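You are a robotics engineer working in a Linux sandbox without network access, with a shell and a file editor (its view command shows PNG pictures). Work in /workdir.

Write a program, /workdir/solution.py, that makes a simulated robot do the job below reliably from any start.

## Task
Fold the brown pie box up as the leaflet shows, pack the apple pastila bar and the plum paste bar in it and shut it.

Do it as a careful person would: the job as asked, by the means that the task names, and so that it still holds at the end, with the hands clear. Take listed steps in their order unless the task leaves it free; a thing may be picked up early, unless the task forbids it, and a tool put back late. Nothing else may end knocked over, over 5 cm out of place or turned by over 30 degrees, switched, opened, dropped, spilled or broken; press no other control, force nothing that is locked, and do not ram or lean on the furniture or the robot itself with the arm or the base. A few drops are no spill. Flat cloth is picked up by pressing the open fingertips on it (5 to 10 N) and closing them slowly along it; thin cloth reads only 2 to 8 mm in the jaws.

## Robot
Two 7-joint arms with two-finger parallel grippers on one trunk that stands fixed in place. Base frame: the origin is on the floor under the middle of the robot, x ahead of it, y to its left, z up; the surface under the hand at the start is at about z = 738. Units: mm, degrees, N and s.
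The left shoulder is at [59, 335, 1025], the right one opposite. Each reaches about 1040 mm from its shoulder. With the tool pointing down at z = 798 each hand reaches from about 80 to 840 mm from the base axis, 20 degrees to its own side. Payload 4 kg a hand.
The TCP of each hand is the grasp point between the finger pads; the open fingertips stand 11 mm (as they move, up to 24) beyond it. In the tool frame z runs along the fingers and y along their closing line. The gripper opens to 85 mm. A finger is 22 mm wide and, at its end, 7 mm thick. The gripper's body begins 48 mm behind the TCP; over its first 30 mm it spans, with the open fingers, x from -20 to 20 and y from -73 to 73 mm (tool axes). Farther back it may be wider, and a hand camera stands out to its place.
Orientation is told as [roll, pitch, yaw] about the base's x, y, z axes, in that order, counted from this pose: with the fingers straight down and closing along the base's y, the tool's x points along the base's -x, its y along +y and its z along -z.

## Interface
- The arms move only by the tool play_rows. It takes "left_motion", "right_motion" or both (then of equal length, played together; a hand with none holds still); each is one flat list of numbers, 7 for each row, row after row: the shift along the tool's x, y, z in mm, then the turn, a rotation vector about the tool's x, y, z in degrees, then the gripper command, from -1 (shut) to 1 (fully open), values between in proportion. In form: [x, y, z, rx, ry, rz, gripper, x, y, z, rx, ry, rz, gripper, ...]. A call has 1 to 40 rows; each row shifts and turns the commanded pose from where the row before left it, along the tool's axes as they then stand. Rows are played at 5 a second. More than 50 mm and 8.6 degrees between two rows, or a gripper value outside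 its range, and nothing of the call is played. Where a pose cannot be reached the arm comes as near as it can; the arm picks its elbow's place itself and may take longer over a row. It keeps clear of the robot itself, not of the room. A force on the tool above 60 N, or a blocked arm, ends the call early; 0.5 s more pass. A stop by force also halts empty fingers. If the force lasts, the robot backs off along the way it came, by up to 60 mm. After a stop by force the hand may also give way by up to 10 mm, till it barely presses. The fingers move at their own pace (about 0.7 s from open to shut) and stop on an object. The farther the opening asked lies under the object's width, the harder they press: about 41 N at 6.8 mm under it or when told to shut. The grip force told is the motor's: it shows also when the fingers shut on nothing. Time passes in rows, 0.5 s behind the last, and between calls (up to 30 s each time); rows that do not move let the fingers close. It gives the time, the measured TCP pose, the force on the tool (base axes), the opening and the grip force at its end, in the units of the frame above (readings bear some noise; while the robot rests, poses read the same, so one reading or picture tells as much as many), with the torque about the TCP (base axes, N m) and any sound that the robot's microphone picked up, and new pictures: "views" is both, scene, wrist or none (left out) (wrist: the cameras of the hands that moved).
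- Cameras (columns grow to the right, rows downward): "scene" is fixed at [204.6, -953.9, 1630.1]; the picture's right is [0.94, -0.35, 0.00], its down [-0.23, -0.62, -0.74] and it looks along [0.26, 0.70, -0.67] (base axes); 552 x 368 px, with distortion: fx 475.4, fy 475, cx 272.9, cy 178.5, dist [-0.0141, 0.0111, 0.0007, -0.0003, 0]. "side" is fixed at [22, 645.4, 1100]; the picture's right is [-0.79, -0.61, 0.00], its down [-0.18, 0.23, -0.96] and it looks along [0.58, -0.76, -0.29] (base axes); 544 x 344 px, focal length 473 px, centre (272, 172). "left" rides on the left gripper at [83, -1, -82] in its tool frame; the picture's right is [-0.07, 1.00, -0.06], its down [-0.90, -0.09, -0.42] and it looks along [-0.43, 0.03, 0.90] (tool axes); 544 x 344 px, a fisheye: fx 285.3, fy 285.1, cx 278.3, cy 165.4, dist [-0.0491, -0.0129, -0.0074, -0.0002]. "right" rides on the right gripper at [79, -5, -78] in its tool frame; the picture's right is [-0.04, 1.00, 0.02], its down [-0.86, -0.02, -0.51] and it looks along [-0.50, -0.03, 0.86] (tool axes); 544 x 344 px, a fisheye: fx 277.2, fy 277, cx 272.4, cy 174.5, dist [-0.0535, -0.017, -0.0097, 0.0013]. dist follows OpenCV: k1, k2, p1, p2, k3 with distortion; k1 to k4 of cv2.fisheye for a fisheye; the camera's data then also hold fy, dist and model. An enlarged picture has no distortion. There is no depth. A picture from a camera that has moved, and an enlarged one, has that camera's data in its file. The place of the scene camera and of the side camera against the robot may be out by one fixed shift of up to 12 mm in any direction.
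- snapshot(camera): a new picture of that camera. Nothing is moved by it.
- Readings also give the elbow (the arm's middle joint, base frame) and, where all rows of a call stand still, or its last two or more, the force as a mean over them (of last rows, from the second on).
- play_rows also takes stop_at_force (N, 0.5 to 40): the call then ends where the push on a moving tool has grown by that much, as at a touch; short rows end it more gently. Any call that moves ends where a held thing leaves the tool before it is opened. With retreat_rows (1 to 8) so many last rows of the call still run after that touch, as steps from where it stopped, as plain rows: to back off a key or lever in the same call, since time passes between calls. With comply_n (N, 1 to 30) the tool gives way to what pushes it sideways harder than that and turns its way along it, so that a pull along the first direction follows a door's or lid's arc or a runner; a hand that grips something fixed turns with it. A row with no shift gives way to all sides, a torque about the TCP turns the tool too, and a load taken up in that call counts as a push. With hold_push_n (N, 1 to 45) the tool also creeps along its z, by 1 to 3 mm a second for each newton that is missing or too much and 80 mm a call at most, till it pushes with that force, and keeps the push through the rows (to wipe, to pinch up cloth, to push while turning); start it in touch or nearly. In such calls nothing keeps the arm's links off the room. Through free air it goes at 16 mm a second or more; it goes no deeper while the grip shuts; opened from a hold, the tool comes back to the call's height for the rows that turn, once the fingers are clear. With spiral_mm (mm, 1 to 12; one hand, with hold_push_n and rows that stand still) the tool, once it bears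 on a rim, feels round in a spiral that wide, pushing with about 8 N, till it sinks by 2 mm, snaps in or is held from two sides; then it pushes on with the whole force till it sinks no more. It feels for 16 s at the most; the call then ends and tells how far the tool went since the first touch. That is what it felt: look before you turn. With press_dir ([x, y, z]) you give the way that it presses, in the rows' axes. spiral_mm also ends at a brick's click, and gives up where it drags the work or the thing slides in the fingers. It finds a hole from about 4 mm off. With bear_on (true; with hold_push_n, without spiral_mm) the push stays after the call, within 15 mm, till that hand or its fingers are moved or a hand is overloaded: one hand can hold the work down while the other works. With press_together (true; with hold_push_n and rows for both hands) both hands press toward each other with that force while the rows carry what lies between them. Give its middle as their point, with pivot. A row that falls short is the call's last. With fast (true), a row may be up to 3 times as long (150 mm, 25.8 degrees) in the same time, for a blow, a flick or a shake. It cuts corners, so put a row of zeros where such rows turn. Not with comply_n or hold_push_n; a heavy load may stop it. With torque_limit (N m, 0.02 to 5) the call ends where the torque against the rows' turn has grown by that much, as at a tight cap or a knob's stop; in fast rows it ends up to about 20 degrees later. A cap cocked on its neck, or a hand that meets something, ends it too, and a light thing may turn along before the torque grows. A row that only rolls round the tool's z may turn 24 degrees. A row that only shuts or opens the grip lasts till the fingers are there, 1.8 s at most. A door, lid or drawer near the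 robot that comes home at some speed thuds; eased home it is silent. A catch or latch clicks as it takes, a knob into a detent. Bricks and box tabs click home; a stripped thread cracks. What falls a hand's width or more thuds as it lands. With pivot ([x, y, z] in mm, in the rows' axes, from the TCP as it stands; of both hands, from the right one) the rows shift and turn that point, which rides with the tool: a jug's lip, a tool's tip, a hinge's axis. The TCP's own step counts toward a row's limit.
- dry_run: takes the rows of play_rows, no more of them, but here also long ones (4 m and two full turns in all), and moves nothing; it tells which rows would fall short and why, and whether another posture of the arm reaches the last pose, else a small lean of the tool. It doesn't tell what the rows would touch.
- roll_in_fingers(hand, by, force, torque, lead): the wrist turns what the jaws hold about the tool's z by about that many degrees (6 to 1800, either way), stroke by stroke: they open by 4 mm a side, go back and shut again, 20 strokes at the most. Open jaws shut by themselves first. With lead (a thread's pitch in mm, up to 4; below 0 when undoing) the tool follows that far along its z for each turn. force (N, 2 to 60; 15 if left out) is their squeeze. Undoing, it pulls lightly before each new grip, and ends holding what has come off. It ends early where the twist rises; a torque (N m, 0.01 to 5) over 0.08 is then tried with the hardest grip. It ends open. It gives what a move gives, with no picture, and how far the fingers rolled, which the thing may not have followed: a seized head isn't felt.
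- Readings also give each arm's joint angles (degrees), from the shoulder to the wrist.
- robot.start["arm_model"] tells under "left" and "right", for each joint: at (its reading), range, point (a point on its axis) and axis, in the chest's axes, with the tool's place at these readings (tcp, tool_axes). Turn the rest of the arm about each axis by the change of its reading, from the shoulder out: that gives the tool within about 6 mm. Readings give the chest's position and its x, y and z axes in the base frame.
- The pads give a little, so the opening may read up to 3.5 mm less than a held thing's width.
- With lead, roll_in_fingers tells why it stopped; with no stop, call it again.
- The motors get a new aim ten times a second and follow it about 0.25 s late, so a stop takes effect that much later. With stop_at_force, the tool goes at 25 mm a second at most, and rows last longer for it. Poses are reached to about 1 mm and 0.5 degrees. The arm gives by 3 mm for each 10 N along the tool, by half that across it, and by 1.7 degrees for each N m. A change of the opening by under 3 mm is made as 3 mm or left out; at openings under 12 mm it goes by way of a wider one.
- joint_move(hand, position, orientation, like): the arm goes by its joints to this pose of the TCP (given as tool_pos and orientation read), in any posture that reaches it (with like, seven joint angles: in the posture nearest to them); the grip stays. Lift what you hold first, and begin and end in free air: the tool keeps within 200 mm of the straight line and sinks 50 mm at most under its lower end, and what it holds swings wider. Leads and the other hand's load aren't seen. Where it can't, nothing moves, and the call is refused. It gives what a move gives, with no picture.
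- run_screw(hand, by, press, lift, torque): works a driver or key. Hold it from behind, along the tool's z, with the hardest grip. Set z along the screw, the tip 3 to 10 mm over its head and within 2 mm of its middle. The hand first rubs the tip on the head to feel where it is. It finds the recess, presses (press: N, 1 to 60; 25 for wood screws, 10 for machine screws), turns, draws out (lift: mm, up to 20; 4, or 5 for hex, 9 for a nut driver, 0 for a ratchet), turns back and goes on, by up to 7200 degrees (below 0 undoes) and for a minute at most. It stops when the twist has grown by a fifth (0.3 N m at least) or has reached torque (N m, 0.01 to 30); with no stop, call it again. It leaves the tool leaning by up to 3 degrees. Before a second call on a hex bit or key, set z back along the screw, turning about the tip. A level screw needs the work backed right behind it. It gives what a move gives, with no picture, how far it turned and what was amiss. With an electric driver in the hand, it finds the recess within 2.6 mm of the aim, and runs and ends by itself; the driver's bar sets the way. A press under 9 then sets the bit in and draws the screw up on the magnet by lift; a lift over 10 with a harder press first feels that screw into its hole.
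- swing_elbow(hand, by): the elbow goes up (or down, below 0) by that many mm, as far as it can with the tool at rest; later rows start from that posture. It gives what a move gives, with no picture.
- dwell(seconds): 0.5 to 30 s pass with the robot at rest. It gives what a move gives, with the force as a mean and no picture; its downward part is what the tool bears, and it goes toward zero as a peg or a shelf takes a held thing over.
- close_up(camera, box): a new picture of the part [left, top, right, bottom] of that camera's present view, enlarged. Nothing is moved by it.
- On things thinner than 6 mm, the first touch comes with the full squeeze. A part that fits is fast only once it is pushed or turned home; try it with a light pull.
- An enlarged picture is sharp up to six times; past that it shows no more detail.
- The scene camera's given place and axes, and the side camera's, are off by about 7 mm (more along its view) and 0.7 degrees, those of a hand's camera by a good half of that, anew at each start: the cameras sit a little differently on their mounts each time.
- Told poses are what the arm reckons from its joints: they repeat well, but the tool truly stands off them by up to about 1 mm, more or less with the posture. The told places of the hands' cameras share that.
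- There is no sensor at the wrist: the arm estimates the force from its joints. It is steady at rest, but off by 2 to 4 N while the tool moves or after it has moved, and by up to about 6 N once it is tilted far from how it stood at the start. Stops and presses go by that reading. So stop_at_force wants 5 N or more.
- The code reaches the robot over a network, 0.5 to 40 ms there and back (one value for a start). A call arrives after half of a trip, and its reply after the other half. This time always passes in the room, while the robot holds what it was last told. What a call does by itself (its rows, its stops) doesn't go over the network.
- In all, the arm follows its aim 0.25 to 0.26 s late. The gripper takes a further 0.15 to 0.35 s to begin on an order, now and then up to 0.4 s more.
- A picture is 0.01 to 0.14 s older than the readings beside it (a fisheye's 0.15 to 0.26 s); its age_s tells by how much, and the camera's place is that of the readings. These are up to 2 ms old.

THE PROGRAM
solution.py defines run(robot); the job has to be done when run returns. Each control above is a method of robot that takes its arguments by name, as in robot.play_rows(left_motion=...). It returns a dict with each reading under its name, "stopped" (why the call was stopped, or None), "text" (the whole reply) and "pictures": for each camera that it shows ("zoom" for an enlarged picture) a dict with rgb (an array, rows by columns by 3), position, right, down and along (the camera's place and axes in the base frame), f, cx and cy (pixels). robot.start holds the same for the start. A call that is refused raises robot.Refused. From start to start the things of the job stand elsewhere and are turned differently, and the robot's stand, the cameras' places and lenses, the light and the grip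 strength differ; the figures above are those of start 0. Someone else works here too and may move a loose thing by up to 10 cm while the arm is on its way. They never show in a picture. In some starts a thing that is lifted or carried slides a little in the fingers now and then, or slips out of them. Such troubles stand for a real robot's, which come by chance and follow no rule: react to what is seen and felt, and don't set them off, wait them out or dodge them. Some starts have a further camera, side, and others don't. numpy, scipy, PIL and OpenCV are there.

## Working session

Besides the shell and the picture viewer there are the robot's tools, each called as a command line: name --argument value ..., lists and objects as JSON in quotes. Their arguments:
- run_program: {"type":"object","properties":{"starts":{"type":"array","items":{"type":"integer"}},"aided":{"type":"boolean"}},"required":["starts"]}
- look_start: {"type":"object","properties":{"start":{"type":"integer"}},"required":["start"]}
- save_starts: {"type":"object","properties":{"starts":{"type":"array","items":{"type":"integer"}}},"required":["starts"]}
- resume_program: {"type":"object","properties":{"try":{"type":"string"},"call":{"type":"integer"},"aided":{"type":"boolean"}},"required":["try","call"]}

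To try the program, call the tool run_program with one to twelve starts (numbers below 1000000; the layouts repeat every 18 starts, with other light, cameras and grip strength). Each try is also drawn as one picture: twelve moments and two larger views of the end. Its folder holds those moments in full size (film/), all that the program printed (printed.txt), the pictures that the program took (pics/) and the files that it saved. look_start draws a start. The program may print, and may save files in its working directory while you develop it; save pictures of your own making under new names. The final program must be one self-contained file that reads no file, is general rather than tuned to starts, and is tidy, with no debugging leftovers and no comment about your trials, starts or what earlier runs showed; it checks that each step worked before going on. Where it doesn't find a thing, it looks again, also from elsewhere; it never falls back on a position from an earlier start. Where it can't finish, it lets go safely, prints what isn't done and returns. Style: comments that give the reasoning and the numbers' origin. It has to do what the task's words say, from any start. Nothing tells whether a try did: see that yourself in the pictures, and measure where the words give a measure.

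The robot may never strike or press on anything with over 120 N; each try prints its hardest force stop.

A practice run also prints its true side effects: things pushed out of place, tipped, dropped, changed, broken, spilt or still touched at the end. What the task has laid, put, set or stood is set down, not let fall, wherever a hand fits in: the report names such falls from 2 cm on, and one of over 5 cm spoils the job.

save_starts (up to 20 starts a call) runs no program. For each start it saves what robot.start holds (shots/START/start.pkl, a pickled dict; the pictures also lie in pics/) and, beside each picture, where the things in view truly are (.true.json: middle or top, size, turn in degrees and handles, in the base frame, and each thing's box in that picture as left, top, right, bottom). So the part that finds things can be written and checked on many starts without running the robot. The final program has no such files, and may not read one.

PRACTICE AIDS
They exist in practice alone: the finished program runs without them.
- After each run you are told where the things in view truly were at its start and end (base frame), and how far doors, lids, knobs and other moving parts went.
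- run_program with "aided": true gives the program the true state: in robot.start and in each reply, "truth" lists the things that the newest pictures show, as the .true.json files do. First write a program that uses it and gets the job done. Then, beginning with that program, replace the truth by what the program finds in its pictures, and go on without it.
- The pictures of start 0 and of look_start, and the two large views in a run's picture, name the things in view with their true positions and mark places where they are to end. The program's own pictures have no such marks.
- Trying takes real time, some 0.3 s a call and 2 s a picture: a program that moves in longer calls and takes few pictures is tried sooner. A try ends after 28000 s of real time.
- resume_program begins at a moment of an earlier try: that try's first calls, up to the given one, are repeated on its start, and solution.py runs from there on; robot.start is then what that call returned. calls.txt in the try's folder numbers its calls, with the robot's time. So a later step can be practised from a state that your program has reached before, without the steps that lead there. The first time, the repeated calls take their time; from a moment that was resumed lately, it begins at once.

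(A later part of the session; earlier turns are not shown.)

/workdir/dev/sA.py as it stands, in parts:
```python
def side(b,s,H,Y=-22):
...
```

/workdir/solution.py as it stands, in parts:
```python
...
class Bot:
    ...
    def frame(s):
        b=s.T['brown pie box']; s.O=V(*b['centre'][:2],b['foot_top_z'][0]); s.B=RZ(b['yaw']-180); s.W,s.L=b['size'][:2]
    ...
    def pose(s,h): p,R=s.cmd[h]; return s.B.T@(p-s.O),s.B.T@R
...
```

View /workdir/tmp/m.png

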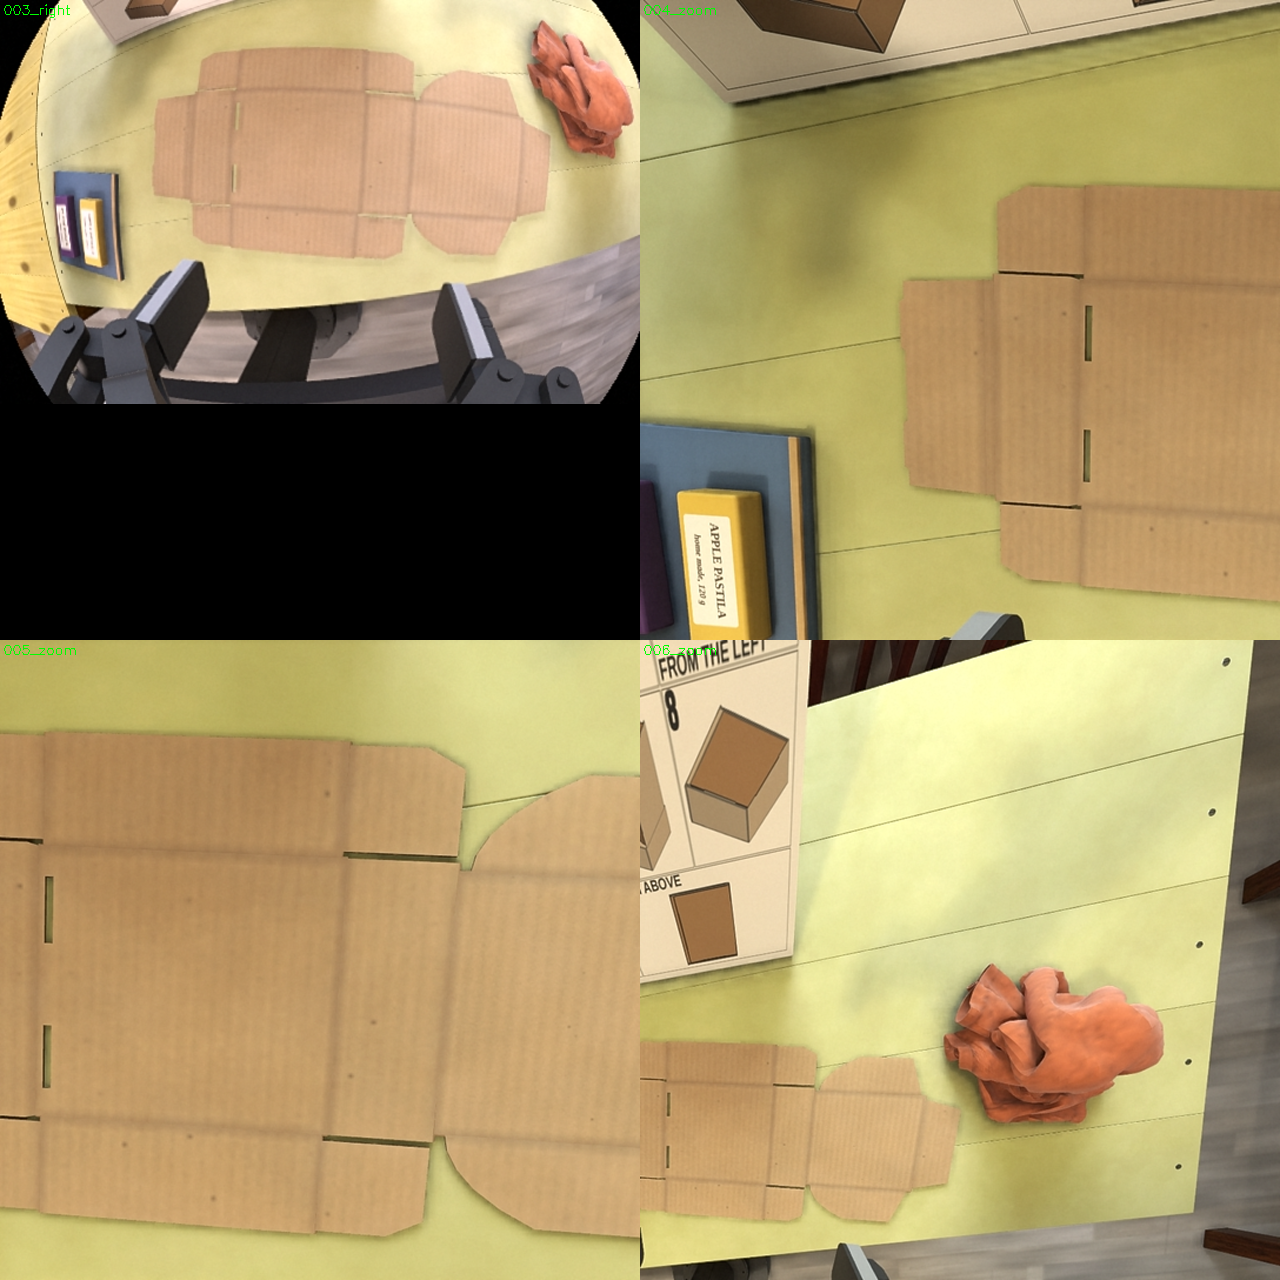

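```bash
cd /workdir; mkdir -p src
cat > src/a_base.py <<'E'
"""Folds the pie box as its leaflet shows, packs the two bars in it and shuts it.

Positions are given in the box's frame unless said otherwise: the origin lies on the table
under the middle of the box's floor, X runs across the blank away from the robot, Y along it
toward the front wall (the robot's left), and Z up. Units are mm, degrees, N and s.

The card springs back: a crease held at an angle a for a few seconds stays at about
0.64 (a - 11). Whatever has to stand square by itself is therefore folded to 150 or more.
"""
import re

import cv2
import numpy as np
from scipy import ndimage
from scipy.optimize import least_squares
from scipy.spatial.transform import Rotation

HANDS = ("left", "right")
SIGN = {"left": 1, "right": -1}
SHOULDER = {hand: np.array([59.0, 335.0 * SIGN[hand], 1025.0]) for hand in HANDS}
WRIST = 309  # from the TCP back to the wrist's centre, by the arm model
DOWN = np.diag([-1.0, 1.0, -1.0])  # the tool's axes at orientation [0, 0, 0]


class Unfinished(Exception):
    """A step could not be done; the text says why."""


# ---------------------------------------------------------------------------- geometry

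def vec(*values):
    return np.array(values, float)


def sin(degrees):
    return np.sin(np.radians(degrees))


def cos(degrees):
    return np.cos(np.radians(degrees))


def turn(axis, degrees):
    return Rotation.from_rotvec(np.radians(degrees) * np.asarray(axis, float)).as_matrix()


def about_x(degrees):
    return turn((1, 0, 0), degrees)


def about_z(degrees):
    return turn((0, 0, 1), degrees)


def steps(first, last, count):
    """Even steps that leave out the first value and end on the last."""
    return np.linspace(first, last, count + 1)[1:]


def tool(yaw, lean_x=0, lean_y=0):
    """Axes of a tool that points down, its body leaning toward +X and +Y by these angles.

    At yaw 90 and 270 the jaws close along X, with the camera on the -Y and the +Y side;
    at yaw 180 they close along Y, with the camera on the +X side.
    """
    return turn((-lean_y, lean_x, 0), 1) @ about_z(yaw) @ DOWN


def tip_reach(opening):
    """How far the fingertips stand beyond the TCP: they swing on links 57.5 mm long."""
    return np.sqrt(57.5 ** 2 - (opening / 2 - 5.5) ** 2) - 33


def tip(point, axes, opening, offset=(0, 0)):
    """The waypoint (TCP, axes, opening) that brings a spot of the fingertips to a point.

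    The spot lies at `offset` along the tool's x and y from the middle between the tips.
    """
    return vec(*point) - axes @ vec(*offset, tip_reach(opening)), axes, opening


class Frame:
    """A place on the table: an origin in the base frame and a turn about the vertical."""

    def __init__(self, x=0.0, y=0.0, z=0.0, yaw=0.0):
        self.origin, self.yaw, self.axes = vec(x, y, z), float(yaw), about_z(yaw)

    def to_base(self, points):
        return np.asarray(points, float) @ self.axes.T + self.origin

    def from_base(self, points):
        return (np.asarray(points, float) - self.origin) @ self.axes

    def moved(self, x=0.0, y=0.0, yaw=0.0, z=0.0):
        """This frame shifted along its own axes and then turned."""
        return Frame(*self.to_base((x, y, z)), self.yaw + yaw)


# ---------------------------------------------------------------------------- the arms

class Arms:
    """Plays waypoints given in `frame`, and keeps track of the poses last commanded."""

    def __init__(self, robot):
        self.robot, self.reply, self.frame = robot, robot.start, Frame()
        self.aim = {hand: self._read(hand) for hand in HANDS}
        self.opening = {hand: min(85.0, self.width(hand)) for hand in HANDS}
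        self.bearing = set()  # the hands that hold the card down
        self.heard = ""

    def _read(self, hand):
        angles = self.reply[hand + "_orientation"]
        return (vec(*self.reply[hand + "_tool_pos"]),
                Rotation.from_euler("xyz", angles, degrees=True).as_matrix() @ DOWN)

    def _local(self, hand, pose):
        return self.frame.from_base(pose[0]), self.frame.axes.T @ pose[1], self.opening[hand]

    def commanded(self, hand):
        return self._local(hand, self.aim[hand])

    def measured(self, hand):
        return self._local(hand, self._read(hand))

    def shifted(self, hand, shift=(0, 0, 0), opening=None):
        position, axes, now = self.commanded(hand)
        return position + vec(*shift), axes, now if opening is None else opening

    def tip_at(self, hand, offset=(0, 0)):
        position, axes, _ = self.measured(hand)
        return position + axes @ vec(*offset, tip_reach(self.width(hand)))

    def width(self, hand):
        return self.reply[hand + "_gripper_width"]

    def grip(self, hand):
        return self.reply[hand + "_grip_force"]

    def force(self, hand):
        return self.frame.axes.T @ vec(*self.reply[hand + "_force"])

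    def play(self, paths, **options):
        """Plays one row for each waypoint; says whether the rows ran to their end."""
        count = max(map(len, paths.values()))
        paths = {hand: path + path[-1:] * (count - len(path)) for hand, path in paths.items()}
        done = 0
        while done < count:
            motions = {}
            for hand, path in paths.items():
                rows = []
                for position, axes, opening in path[done:done + 40]:
                    before, was = self.aim[hand]
                    self.aim[hand] = self.frame.to_base(position), self.frame.axes @ axes
                    self.opening[hand] = opening
                    rotation = Rotation.from_matrix(was.T @ self.aim[hand][1])
                    rows += [*(was.T @ (self.aim[hand][0] - before)),
                             *rotation.as_rotvec(degrees=True), opening / 42.5 - 1]
                motions[hand + "_motion"] = [float(value) for value in rows]
            self.reply = self.robot.play_rows(**motions, **options)
            text = self.reply["text"]
            self.heard += " ".join(re.findall(r"heard: (.*)", text))
            fell_short = re.search(r".*(out of reach|short by|would meet).*", text)
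            if self.reply["stopped"] or fell_short:
                # The robot then commands the poses at which the hands stand.
                self.aim = {hand: self._read(hand) for hand in HANDS}
            if fell_short:
                raise Unfinished("an arm can't take a pose: " + fell_short[0])
            if not self.reply["stopped"]:
                done += 40
            elif "held thing left" in text:
                # Card that slides between the pads sets this off too. The steps judge their
                # grips by the jaws' readings, so the rows go on.
                done += max(1, int(re.search(r"stopped in row (\d+)", text)[1]) - 1)
            else:
                return False
        return True

    def route(self, hand, waypoints, step, twist=8):
        """Rows along straight lines through the waypoints, `step` mm and `twist` degrees apart."""
        path, (start, was, _) = [], self.commanded(hand)
        for position, axes, opening in waypoints:
            rotation = Rotation.from_matrix(was.T @ axes).as_rotvec(degrees=True)
            count = np.ceil(max(1, np.linalg.norm(position - start) / step,
                                np.linalg.norm(rotation) / twist))
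            path += [(start + (position - start) * k, was @ turn(rotation, k), opening)
                     for k in steps(0, 1, int(count))]
            start, was = position, axes
        return path

    def follow(self, paths, **options):
        if not self.play(paths, **options):
            raise Unfinished("a hand was stopped: " + str(self.reply["stopped"]))

    def stroke(self, hand, *waypoints, step=6, rest=0, **options):
        """A move in touch with something, with `rest` still rows at its end."""
        path = self.route(hand, waypoints, step)
        self.follow({hand: path + path[-1:] * rest}, **options)

    def move(self, hand, *waypoints, step=35, **options):
        """A move that ends in free air.

        Where the hand comes to rest is then taken for the commanded pose, which cancels the
        arm's sag and whatever a press has crept.
        """
        self.stroke(hand, *waypoints, step=step, rest=2, **options)
        self.aim[hand] = self._read(hand)

    def jaws(self, hand, opening):
        """Sets the jaws and gives the width at which they stop."""
        self.follow({hand: [self.shifted(hand, opening=opening)] * 4})
        return self.width(hand)

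    def unwind(self, hand, waypoint):
        """Goes by the joints to a posture with the elbow up and the wrist's roll in mid range."""
        position, axes = self.frame.to_base(waypoint[0]), self.frame.axes @ waypoint[1]
        angles = Rotation.from_matrix(axes @ DOWN).as_euler("xyz", degrees=True)
        out = position - SHOULDER[hand]
        bearing = np.degrees(np.arctan2(out[1], out[0]))
        roll = (angles[2] - bearing) % 360 - 180
        like = vec(-SIGN[hand] * bearing, 45, 0, 70, 0, 60, -SIGN[hand] * roll)
        self.reply = self.robot.joint_move(hand=hand, position=position.tolist(),
                                           orientation=angles.tolist(), like=like.tolist())
        self.aim[hand] = self._read(hand)

    def within_reach(self, hand, waypoint):
        """The waypoint, drawn level toward the shoulder till the arm is short of full stretch."""
        position, axes, opening = waypoint
        out = position - WRIST * axes[:, 2] - self.frame.from_base(SHOULDER[hand])
        spare = np.sqrt(690 ** 2 - out[2] ** 2) / np.hypot(*out[:2])  # the links add up to 735
        return position - vec(*out[:2], 0) * max(0, 1 - spare), axes, opening

    def feel(self, hand, depth):
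        """Lowers the hand till it touches, and gives the height of its fingertips there."""
        if self.play({hand: self.route(hand, [self.shifted(hand, (0, 0, -depth))], 2)},
                     stop_at_force=7):
            raise Unfinished("the table isn't where the pictures show it")
        # A stop gives way a little, so the tips are laid on again before the height is read.
        self.stroke(hand, self.shifted(hand, (0, 0, -3)), step=1.5, rest=2)
        return self.tip_at(hand)[2]

    def hold(self, hand, spot, axes):
        """Pins the card to the table. With 40 N the table's friction bears 12 N sideways."""
        self.move(hand, tip((*spot, 75), axes, 0))
        self.stroke(hand, tip((*spot, 14), axes, 0), tip((*spot, 9), axes, 0), step=25)
        self.follow({hand: [self.commanded(hand)] * 16}, hold_push_n=40, comply_n=2,
                    press_dir=(-axes[2]).tolist(), bear_on=True)
        self.bearing.add(hand)

    def release(self, hand, lift=75):
        """Eases the push off before lifting, so that the card isn't flicked away."""
        waypoint = self.commanded(hand)
        self.bearing.discard(hand)
        self.follow({hand: [waypoint] * 14}, hold_push_n=1, comply_n=2,
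                    press_dir=(-waypoint[1][2]).tolist())
        self.move(hand, self.shifted(hand, (0, 0, 6)), self.shifted(hand, (0, 0, lift)))

E
cat > dev/build.py <<'E'
import sys,glob
s=''.join(open(f).read() for f in sorted(glob.glob('/workdir/src/*.py')))
for t in sys.argv[1:]: s+='\n'+(open(t).read() if t.endswith('.py') else t+'\n')
open('/workdir/solution.py','w').write(s)
E
cat > dev/t_survey.py <<'E'
import pickle
def run(robot):
    a=Arms(robot); T={t['name']:t for t in robot.start['truth']}; D={'views':[]}
    def view(h,cam,axes,tag):
        w=a.within_reach(h,(vec(*cam)-axes@vec(80,0,-80),axes,85))
        a.move(h,w,views='wrist'); p=dict(a.reply['pictures'][h]); p['tool']=a._read(h); p['hand']=h; p['tag']=tag; D['views'].append(p)
        T.update({t['name']:t for t in a.reply['truth']})
    a.unwind('left',(vec(430,380,1030),tool(180),85)); a.unwind('right',(vec(440,-300,1100),tool(180),85))
    view('right',(550,-250,1230),tool(180,-18),'wide')
    b=T['brown pie box']; a.frame=Frame(*b['centre'][:2],b['foot_top_z'][0],b['yaw']%360-180); y=a.frame.yaw
    view('right',(0,-60,390),tool(180,-17),'r180')
    view('right',(0,-50,330),about_z(-y)@tool(270,0,-15),'r270')
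    view('right',(0,0,330),about_z(-y)@tool(100,0,15),'r90')
    a.move('right',tip((0,0,40),tool(180),0)); zr=a.feel('right',60)
    a.move('right',tip((0,0,100),tool(180),0),(a.frame.from_base((430,-480,1030)),about_z(-y)@tool(180),85))
    view('left',(0,120,330),about_z(-y)@tool(260),'l270')
    view('left',(0,60,300),tool(180,-20),'l180')
    for n in ('apple pastila bar','plum paste bar'):
        if n in T:
            c=a.frame.from_base(T[n]['centre'])
            if n[0]=='a': view('left',(*c[:2],300),about_z(-y)@tool(180,-20),'board')
            else:
                R=tool((T[n]['yaw']-70)%180+70-y); view('left',c+vec(0,0,110)+R@vec(80,0,-80),R,'hover')
    D['truth']=T; D['z']=zr+a.frame.origin[2]-3; print(round(zr,1))
    pickle.dump(D,open('survey.pkl','wb'))
E
python3 dev/build.py dev/t_survey.py
```

```text
(no output)
```

run_program --starts '[4,5,0]' --aided true

```text
start 4: the program ran to its end; ended at 56 s after 14 calls; force stops 0; side effects: none; picture: runs/045_start4/film.png
truly, at the start (base frame, mm): brown pie box middle [680.0, -194.0, 732.0], turned 179.0 degrees; apple pastila bar middle [569.0, 233.0, 750.0], turned -116.0 degrees; brown pie box inside top [680.0, -196.0, 734.0], turned 179.0 degrees; plum paste bar middle [617.0, 182.0, 750.0], turned 73.0 degrees; brown pie box right back ear middle [584.0, -292.0, 732.0], turned to 0.0 degrees (shut 90.0, open 0.0); brown pie box right side middle [585.0, -193.0, 732.0], turned to -0.0 degrees (shut 90.0, open 0.0); brown pie box right lid wing middle [593.0, -390.0, 732.0], turned to 0.0 degrees (shut 90.0, open 0.0); brown pie box back wall middle [679.0, -294.0, 732.0], turned to -0.0 degrees (shut 90.0, open 0.0); sweets board middle [593.0, 212.0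, 737.0], turned -35.0 degrees; brown pie box lid middle [677.0, -389.0, 732.0], turned to 0.0 degrees (shut 90.0, open 0.0); brown pie box right front ear middle [587.0, -94.0, 732.0], turned to -0.0 degrees (shut 90.0, open 0.0); brown pie box left back ear middle [774.0, -295.0, 732.0], turned to 0.0 degrees (shut 90.0, open 0.0); brown pie box lid flap middle [676.0, -479.0, 732.0], turned to 0.0 degrees (shut 90.0, open 0.0); brown pie box front wall middle [682.0, -94.0, 732.0], turned to -0.0 degrees (shut 90.0, open 0.0); brown pie box left lid wing middle [762.0, -393.0, 732.0], turned to 0.0 degrees (shut 90.0, open 0.0); brown pie box left side middle [776.0, -196.0, 732.0], turned to -0.0 degrees (shut 90.0, open 0.0)
truly, at the end (base frame, mm): brown pie box middle [680.0, -194.0, 732.0], turned 179.0 degrees; apple pastila bar middle [569.0, 233.0, 750.0], turned -116.0 degrees; brown pie box inside top [680.0, -196.0, 734.0], turned 179.0 degrees; plum paste bar middle [617.0, 182.0, 750.0], turned 73.0 degrees; sweets board middle [593.0, 212.0, 737.0], turned -35.0 degrees; brown pie box inner wall middle [683.0, -39.0, 732.0], turned to -0.0 degrees (shut 90.0, open 0.0); brown pie box wall top middle [682.0, -66.0, 732.0], turned to -0.0 degrees (shut 90.0, open 0.0); brown pie box right front ear middle [587.0, -94.0, 732.0], turned to -0.0 degrees (shut 90.0, open 0.0); brown pie box front wall middle [682.0, -94.0, 732.0], turned to 0.0 degrees (shut 90.0, open 0.0); brown pie box left front ear middle [777.0, -97.0, 732.0], turned to 0.0 degrees (shut 90.0, open 0.0); brown pie box right lid wing middle [593.0, -390.0, 732.0], turned to 0.0 degrees (shut 90.0, open 0.0); brown pie box right back ear middle [584.0, -292.0, 732.0], turned to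 0.0 degrees (shut 90.0, open 0.0); brown pie box lid flap middle [676.0, -479.0, 732.0], turned to -0.0 degrees (shut 90.0, open 0.0); brown pie box right side middle [585.0, -193.0, 732.0], turned to 0.0 degrees (shut 90.0, open 0.0); brown pie box lid middle [677.0, -389.0, 732.0], turned to 0.0 degrees (shut 90.0, open 0.0); orange t-shirt middle [684.0, -638.0, 762.0], its own corners (two of the hem, then the upper outer ends) [[690.0, -717.0, 732.0], [681.0, -645.0, 732.0], [782.0, -587.0, 732.0], [608.0, -694.0, 732.0]], the middle of its top edge [706.0, -554.0, 736.0], 21% lying open
truly, parts that move: brown pie box right back ear turns from 90 (shut) to 0 (open) degrees: 0 at the start, 0 to 0 on the way, 0 at the end; brown pie box right side turns from 90 (shut) to 0 (open) degrees: -0 at the start, -0 to -0 on the way, 0 at the end; brown pie box right lid wing turns from 90 (shut) to 0 (open) degrees: 0 at the start, 0 to 0 on the way, 0 at the end; brown pie box back wall turns from 90 (shut) to 0 (open) degrees: -0 at the start, -0 to -0 on the way, -0 at the end; brown pie box lid turns from 90 (shut) to 0 (open) degrees: 0 at the start, 0 to 0 on the way, 0 at the end; brown pie box right front ear turns from 90 (shut) to 0 (open) degrees: -0 at the start, -0 to -0 on the way, -0 at the end; brown pie box left back ear turns from 90 (shut) to 0 (open) degrees: 0 at the start, 0 to 0 on the way, 0 at the end; brown pie box lid flap turns from 90 (shut) to 0 (open) degrees: 0 at the start, 0 to 0 on the way, -0 at the end
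1.3

start 5: the program ran to its end; ended at 52 s after 14 calls; force stops 0; side effects: none; picture: runs/045_start5/film.png
truly, at the start (base frame, mm): brown pie box middle [588.0, 8.0, 742.0], turned -131.0 degrees; apple pastila bar middle [655.0, 350.0, 760.0], turned -167.0 degrees; brown pie box inside top [589.0, 7.0, 743.0], turned -131.0 degrees; plum paste bar middle [593.0, 422.0, 760.0], turned 43.0 degrees; sweets board middle [626.0, 372.0, 747.0], turned -47.0 degrees; brown pie box right front ear middle [440.0, -10.0, 742.0], turned to -0.0 degrees (shut 90.0, open 0.0); brown pie box right side middle [515.0, -76.0, 742.0], turned to -0.0 degrees (shut 90.0, open 0.0); brown pie box wall top middle [491.0, 93.0, 742.0], turned to -0.0 degrees (shut 90.0, open 0.0); brown pie box inner wall middle [468.0, 113.0, 742.0], turned to 0.0 degrees (shut 90.0, open 0.0); brown pie box front wall middle [514.0, 73.0, 742.0], turned to -0.0 degrees (shut 90.0, open 0.0); brown pie box left front ear middle [586.0, 158.0, 742.0], turned to -0.0 degrees (shut 90.0, open 0.0); brown pie box right back ear middle [589.0, -140.0, 742.0], turned to 0.0 degrees (shut 90.0, open 0.0); brown pie box back wall middle [663.0, -57.0, 742.0], turned to -0.0 degrees (shut 90.0, open 0.0)
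truly, at the end (base frame, mm): brown pie box middle [588.0, 8.0, 742.0], turned -131.0 degrees; apple pastila bar middle [655.0, 350.0, 760.0], turned -167.0 degrees; brown pie box inside top [589.0, 7.0, 743.0], turned -131.0 degrees; plum paste bar middle [593.0, 422.0, 760.0], turned 43.0 degrees; sweets board middle [626.0, 372.0, 747.0], turned -47.0 degrees; brown pie box left front ear middle [586.0, 158.0, 742.0], turned to 0.0 degrees (shut 90.0, open 0.0); brown pie box inner wall middle [468.0, 113.0, 742.0], turned to -0.0 degrees (shut 90.0, open 0.0); brown pie box left side middle [662.0, 92.0, 742.0], turned to 0.0 degrees (shut 90.0, open 0.0); brown pie box wall top middle [491.0, 93.0, 742.0], turned to -0.0 degrees (shut 90.0, open 0.0); brown pie box front wall middle [514.0, 73.0, 742.0], turned to 0.0 degrees (shut 90.0, open 0.0); orange t-shirt middle [745.0, -522.0, 772.0], its own corners (two of the hem, then the upper outer ends) [[758.0, -600.0, 742.0], [742.0, -530.0, 742.0], [837.0, -462.0, 741.0], [675.0, -585.0, 741.0]], the middle of its top edge [758.0, -437.0, 745.0], 21% lying open; brown pie box left back ear middle [735.0, 27.0, 742.0], turned to 0.0 degrees (shut 90.0, open 0.0)
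truly, parts that move: brown pie box right front ear turns from 90 (shut) to 0 (open) degrees: -0 at the start, -0 to -0 on the way, -0 at the end; brown pie box right side turns from 90 (shut) to 0 (open) degrees: -0 at the start, -0 to -0 on the way, 0 at the end; brown pie box wall top turns from 90 (shut) to 0 (open) degrees: -0 at the start, -0 to -0 on the way, -0 at the end; brown pie box inner wall turns from 90 (shut) to 0 (open) degrees: 0 at the start, 0 to 0 on the way, -0 at the end; brown pie box front wall turns from 90 (shut) to 0 (open) degrees: -0 at the start, -0 to -0 on the way, 0 at the end; brown pie box left front ear turns from 90 (shut) to 0 (open) degrees: -0 at the start, -0 to -0 on the way, 0 at the end; brown pie box right back ear turns from 90 (shut) to 0 (open) degrees: 0 at the start, 0 to 0 on the way, 0 at the end; brown pie box back wall turns from 90 (shut) to 0 (open) degrees: -0 at the start, -0 to -0 on the way, -0 at the end
3.4

start 0: the program ran to its end; ended at 56 s after 14 calls; force stops 0; side effects: none; picture: runs/045_start0/film.png
truly, at the start (base frame, mm): brown pie box middle [591.0, -141.0, 740.0], turned 132.0 degrees; apple pastila bar middle [536.0, 229.0, 757.0], turned 19.0 degrees; brown pie box inside top [590.0, -142.0, 741.0], turned 132.0 degrees; plum paste bar middle [516.0, 316.0, 757.0], turned 11.0 degrees; brown pie box back wall middle [514.0, -210.0, 740.0], turned to -0.0 degrees (shut 90.0, open 0.0); brown pie box right back ear middle [449.0, -138.0, 740.0], turned to 0.0 degrees (shut 90.0, open 0.0); brown pie box right side middle [525.0, -68.0, 740.0], turned to -0.0 degrees (shut 90.0, open 0.0); brown pie box lid middle [442.0, -277.0, 740.0], turned to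 0.0 degrees (shut 90.0, open 0.0); brown pie box left back ear middle [581.0, -282.0, 740.0], turned to 0.0 degrees (shut 90.0, open 0.0); brown pie box right lid wing middle [381.0, -215.0, 740.0], turned to 0.0 degrees (shut 90.0, open 0.0); brown pie box left side middle [657.0, -213.0, 740.0], turned to -0.0 degrees (shut 90.0, open 0.0); brown pie box left lid wing middle [498.0, -343.0, 740.0], turned to 0.0 degrees (shut 90.0, open 0.0); brown pie box front wall middle [667.0, -71.0, 740.0], turned to -0.0 degrees (shut 90.0, open 0.0); brown pie box right front ear middle [600.0, 0.0, 740.0], turned to -0.0 degrees (shut 90.0, open 0.0); brown pie box wall top middle [689.0, -51.0, 740.0], turned to -0.0 degrees (shut 90.0, open 0.0); brown pie box lid flap middle [373.0, -340.0, 740.0], turned to 0.0 degrees (shut 90.0, open 0.0)
truly, at the end (base frame, mm): brown pie box middle [591.0, -141.0, 740.0], turned 132.0 degrees; apple pastila bar middle [536.0, 229.0, 757.0], turned 19.0 degrees; brown pie box inside top [590.0, -142.0, 741.0], turned 132.0 degrees; plum paste bar middle [516.0, 316.0, 757.0], turned 11.0 degrees; sweets board middle [539.0, 281.0, 744.0], turned -76.0 degrees; brown pie box lid flap middle [373.0, -340.0, 740.0], turned to -0.0 degrees (shut 90.0, open 0.0); brown pie box left lid wing middle [498.0, -343.0, 740.0], turned to 0.0 degrees (shut 90.0, open 0.0); orange t-shirt middle [613.0, -600.0, 770.0], its own corners (two of the hem, then the upper outer ends) [[621.0, -679.0, 740.0], [609.0, -608.0, 739.0], [709.0, -547.0, 739.0], [538.0, -659.0, 739.0]], the middle of its top edge [632.0, -516.0, 743.0], 21% lying open; brown pie box right front ear middle [600.0, 0.0, 740.0], turned to 0.0 degrees (shut 90.0, open 0.0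); brown pie box lid middle [442.0, -277.0, 740.0], turned to 0.0 degrees (shut 90.0, open 0.0); brown pie box left back ear middle [581.0, -282.0, 740.0], turned to 0.0 degrees (shut 90.0, open 0.0); brown pie box right lid wing middle [381.0, -215.0, 740.0], turned to 0.0 degrees (shut 90.0, open 0.0); brown pie box right side middle [525.0, -68.0, 740.0], turned to 0.0 degrees (shut 90.0, open 0.0); brown pie box back wall middle [514.0, -210.0, 740.0], turned to -0.0 degrees (shut 90.0, open 0.0); brown pie box inner wall middle [710.0, -31.0, 740.0], turned to -0.0 degrees (shut 90.0, open 0.0); brown pie box wall top middle [689.0, -51.0, 740.0], turned to -0.0 degrees (shut 90.0, open 0.0)
truly, parts that move: brown pie box back wall turns from 90 (shut) to 0 (open) degrees: -0 at the start, -0 to -0 on the way, -0 at the end; brown pie box right back ear turns from 90 (shut) to 0 (open) degrees: 0 at the start, 0 to 0 on the way, 0 at the end; brown pie box right side turns from 90 (shut) to 0 (open) degrees: -0 at the start, -0 to -0 on the way, 0 at the end; brown pie box lid turns from 90 (shut) to 0 (open) degrees: 0 at the start, 0 to 0 on the way, 0 at the end; brown pie box left back ear turns from 90 (shut) to 0 (open) degrees: 0 at the start, 0 to 0 on the way, 0 at the end; brown pie box right lid wing turns from 90 (shut) to 0 (open) degrees: 0 at the start, 0 to 0 on the way, 0 at the end; brown pie box left side turns from 90 (shut) to 0 (open) degrees: -0 at the start, -0 to -0 on the way, 0 at the end; brown pie box left lid wing turns from 90 (shut) to 0 (open) degrees: 0 at the start, 0 to 0 on the way, 0 at the end
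3.1
```

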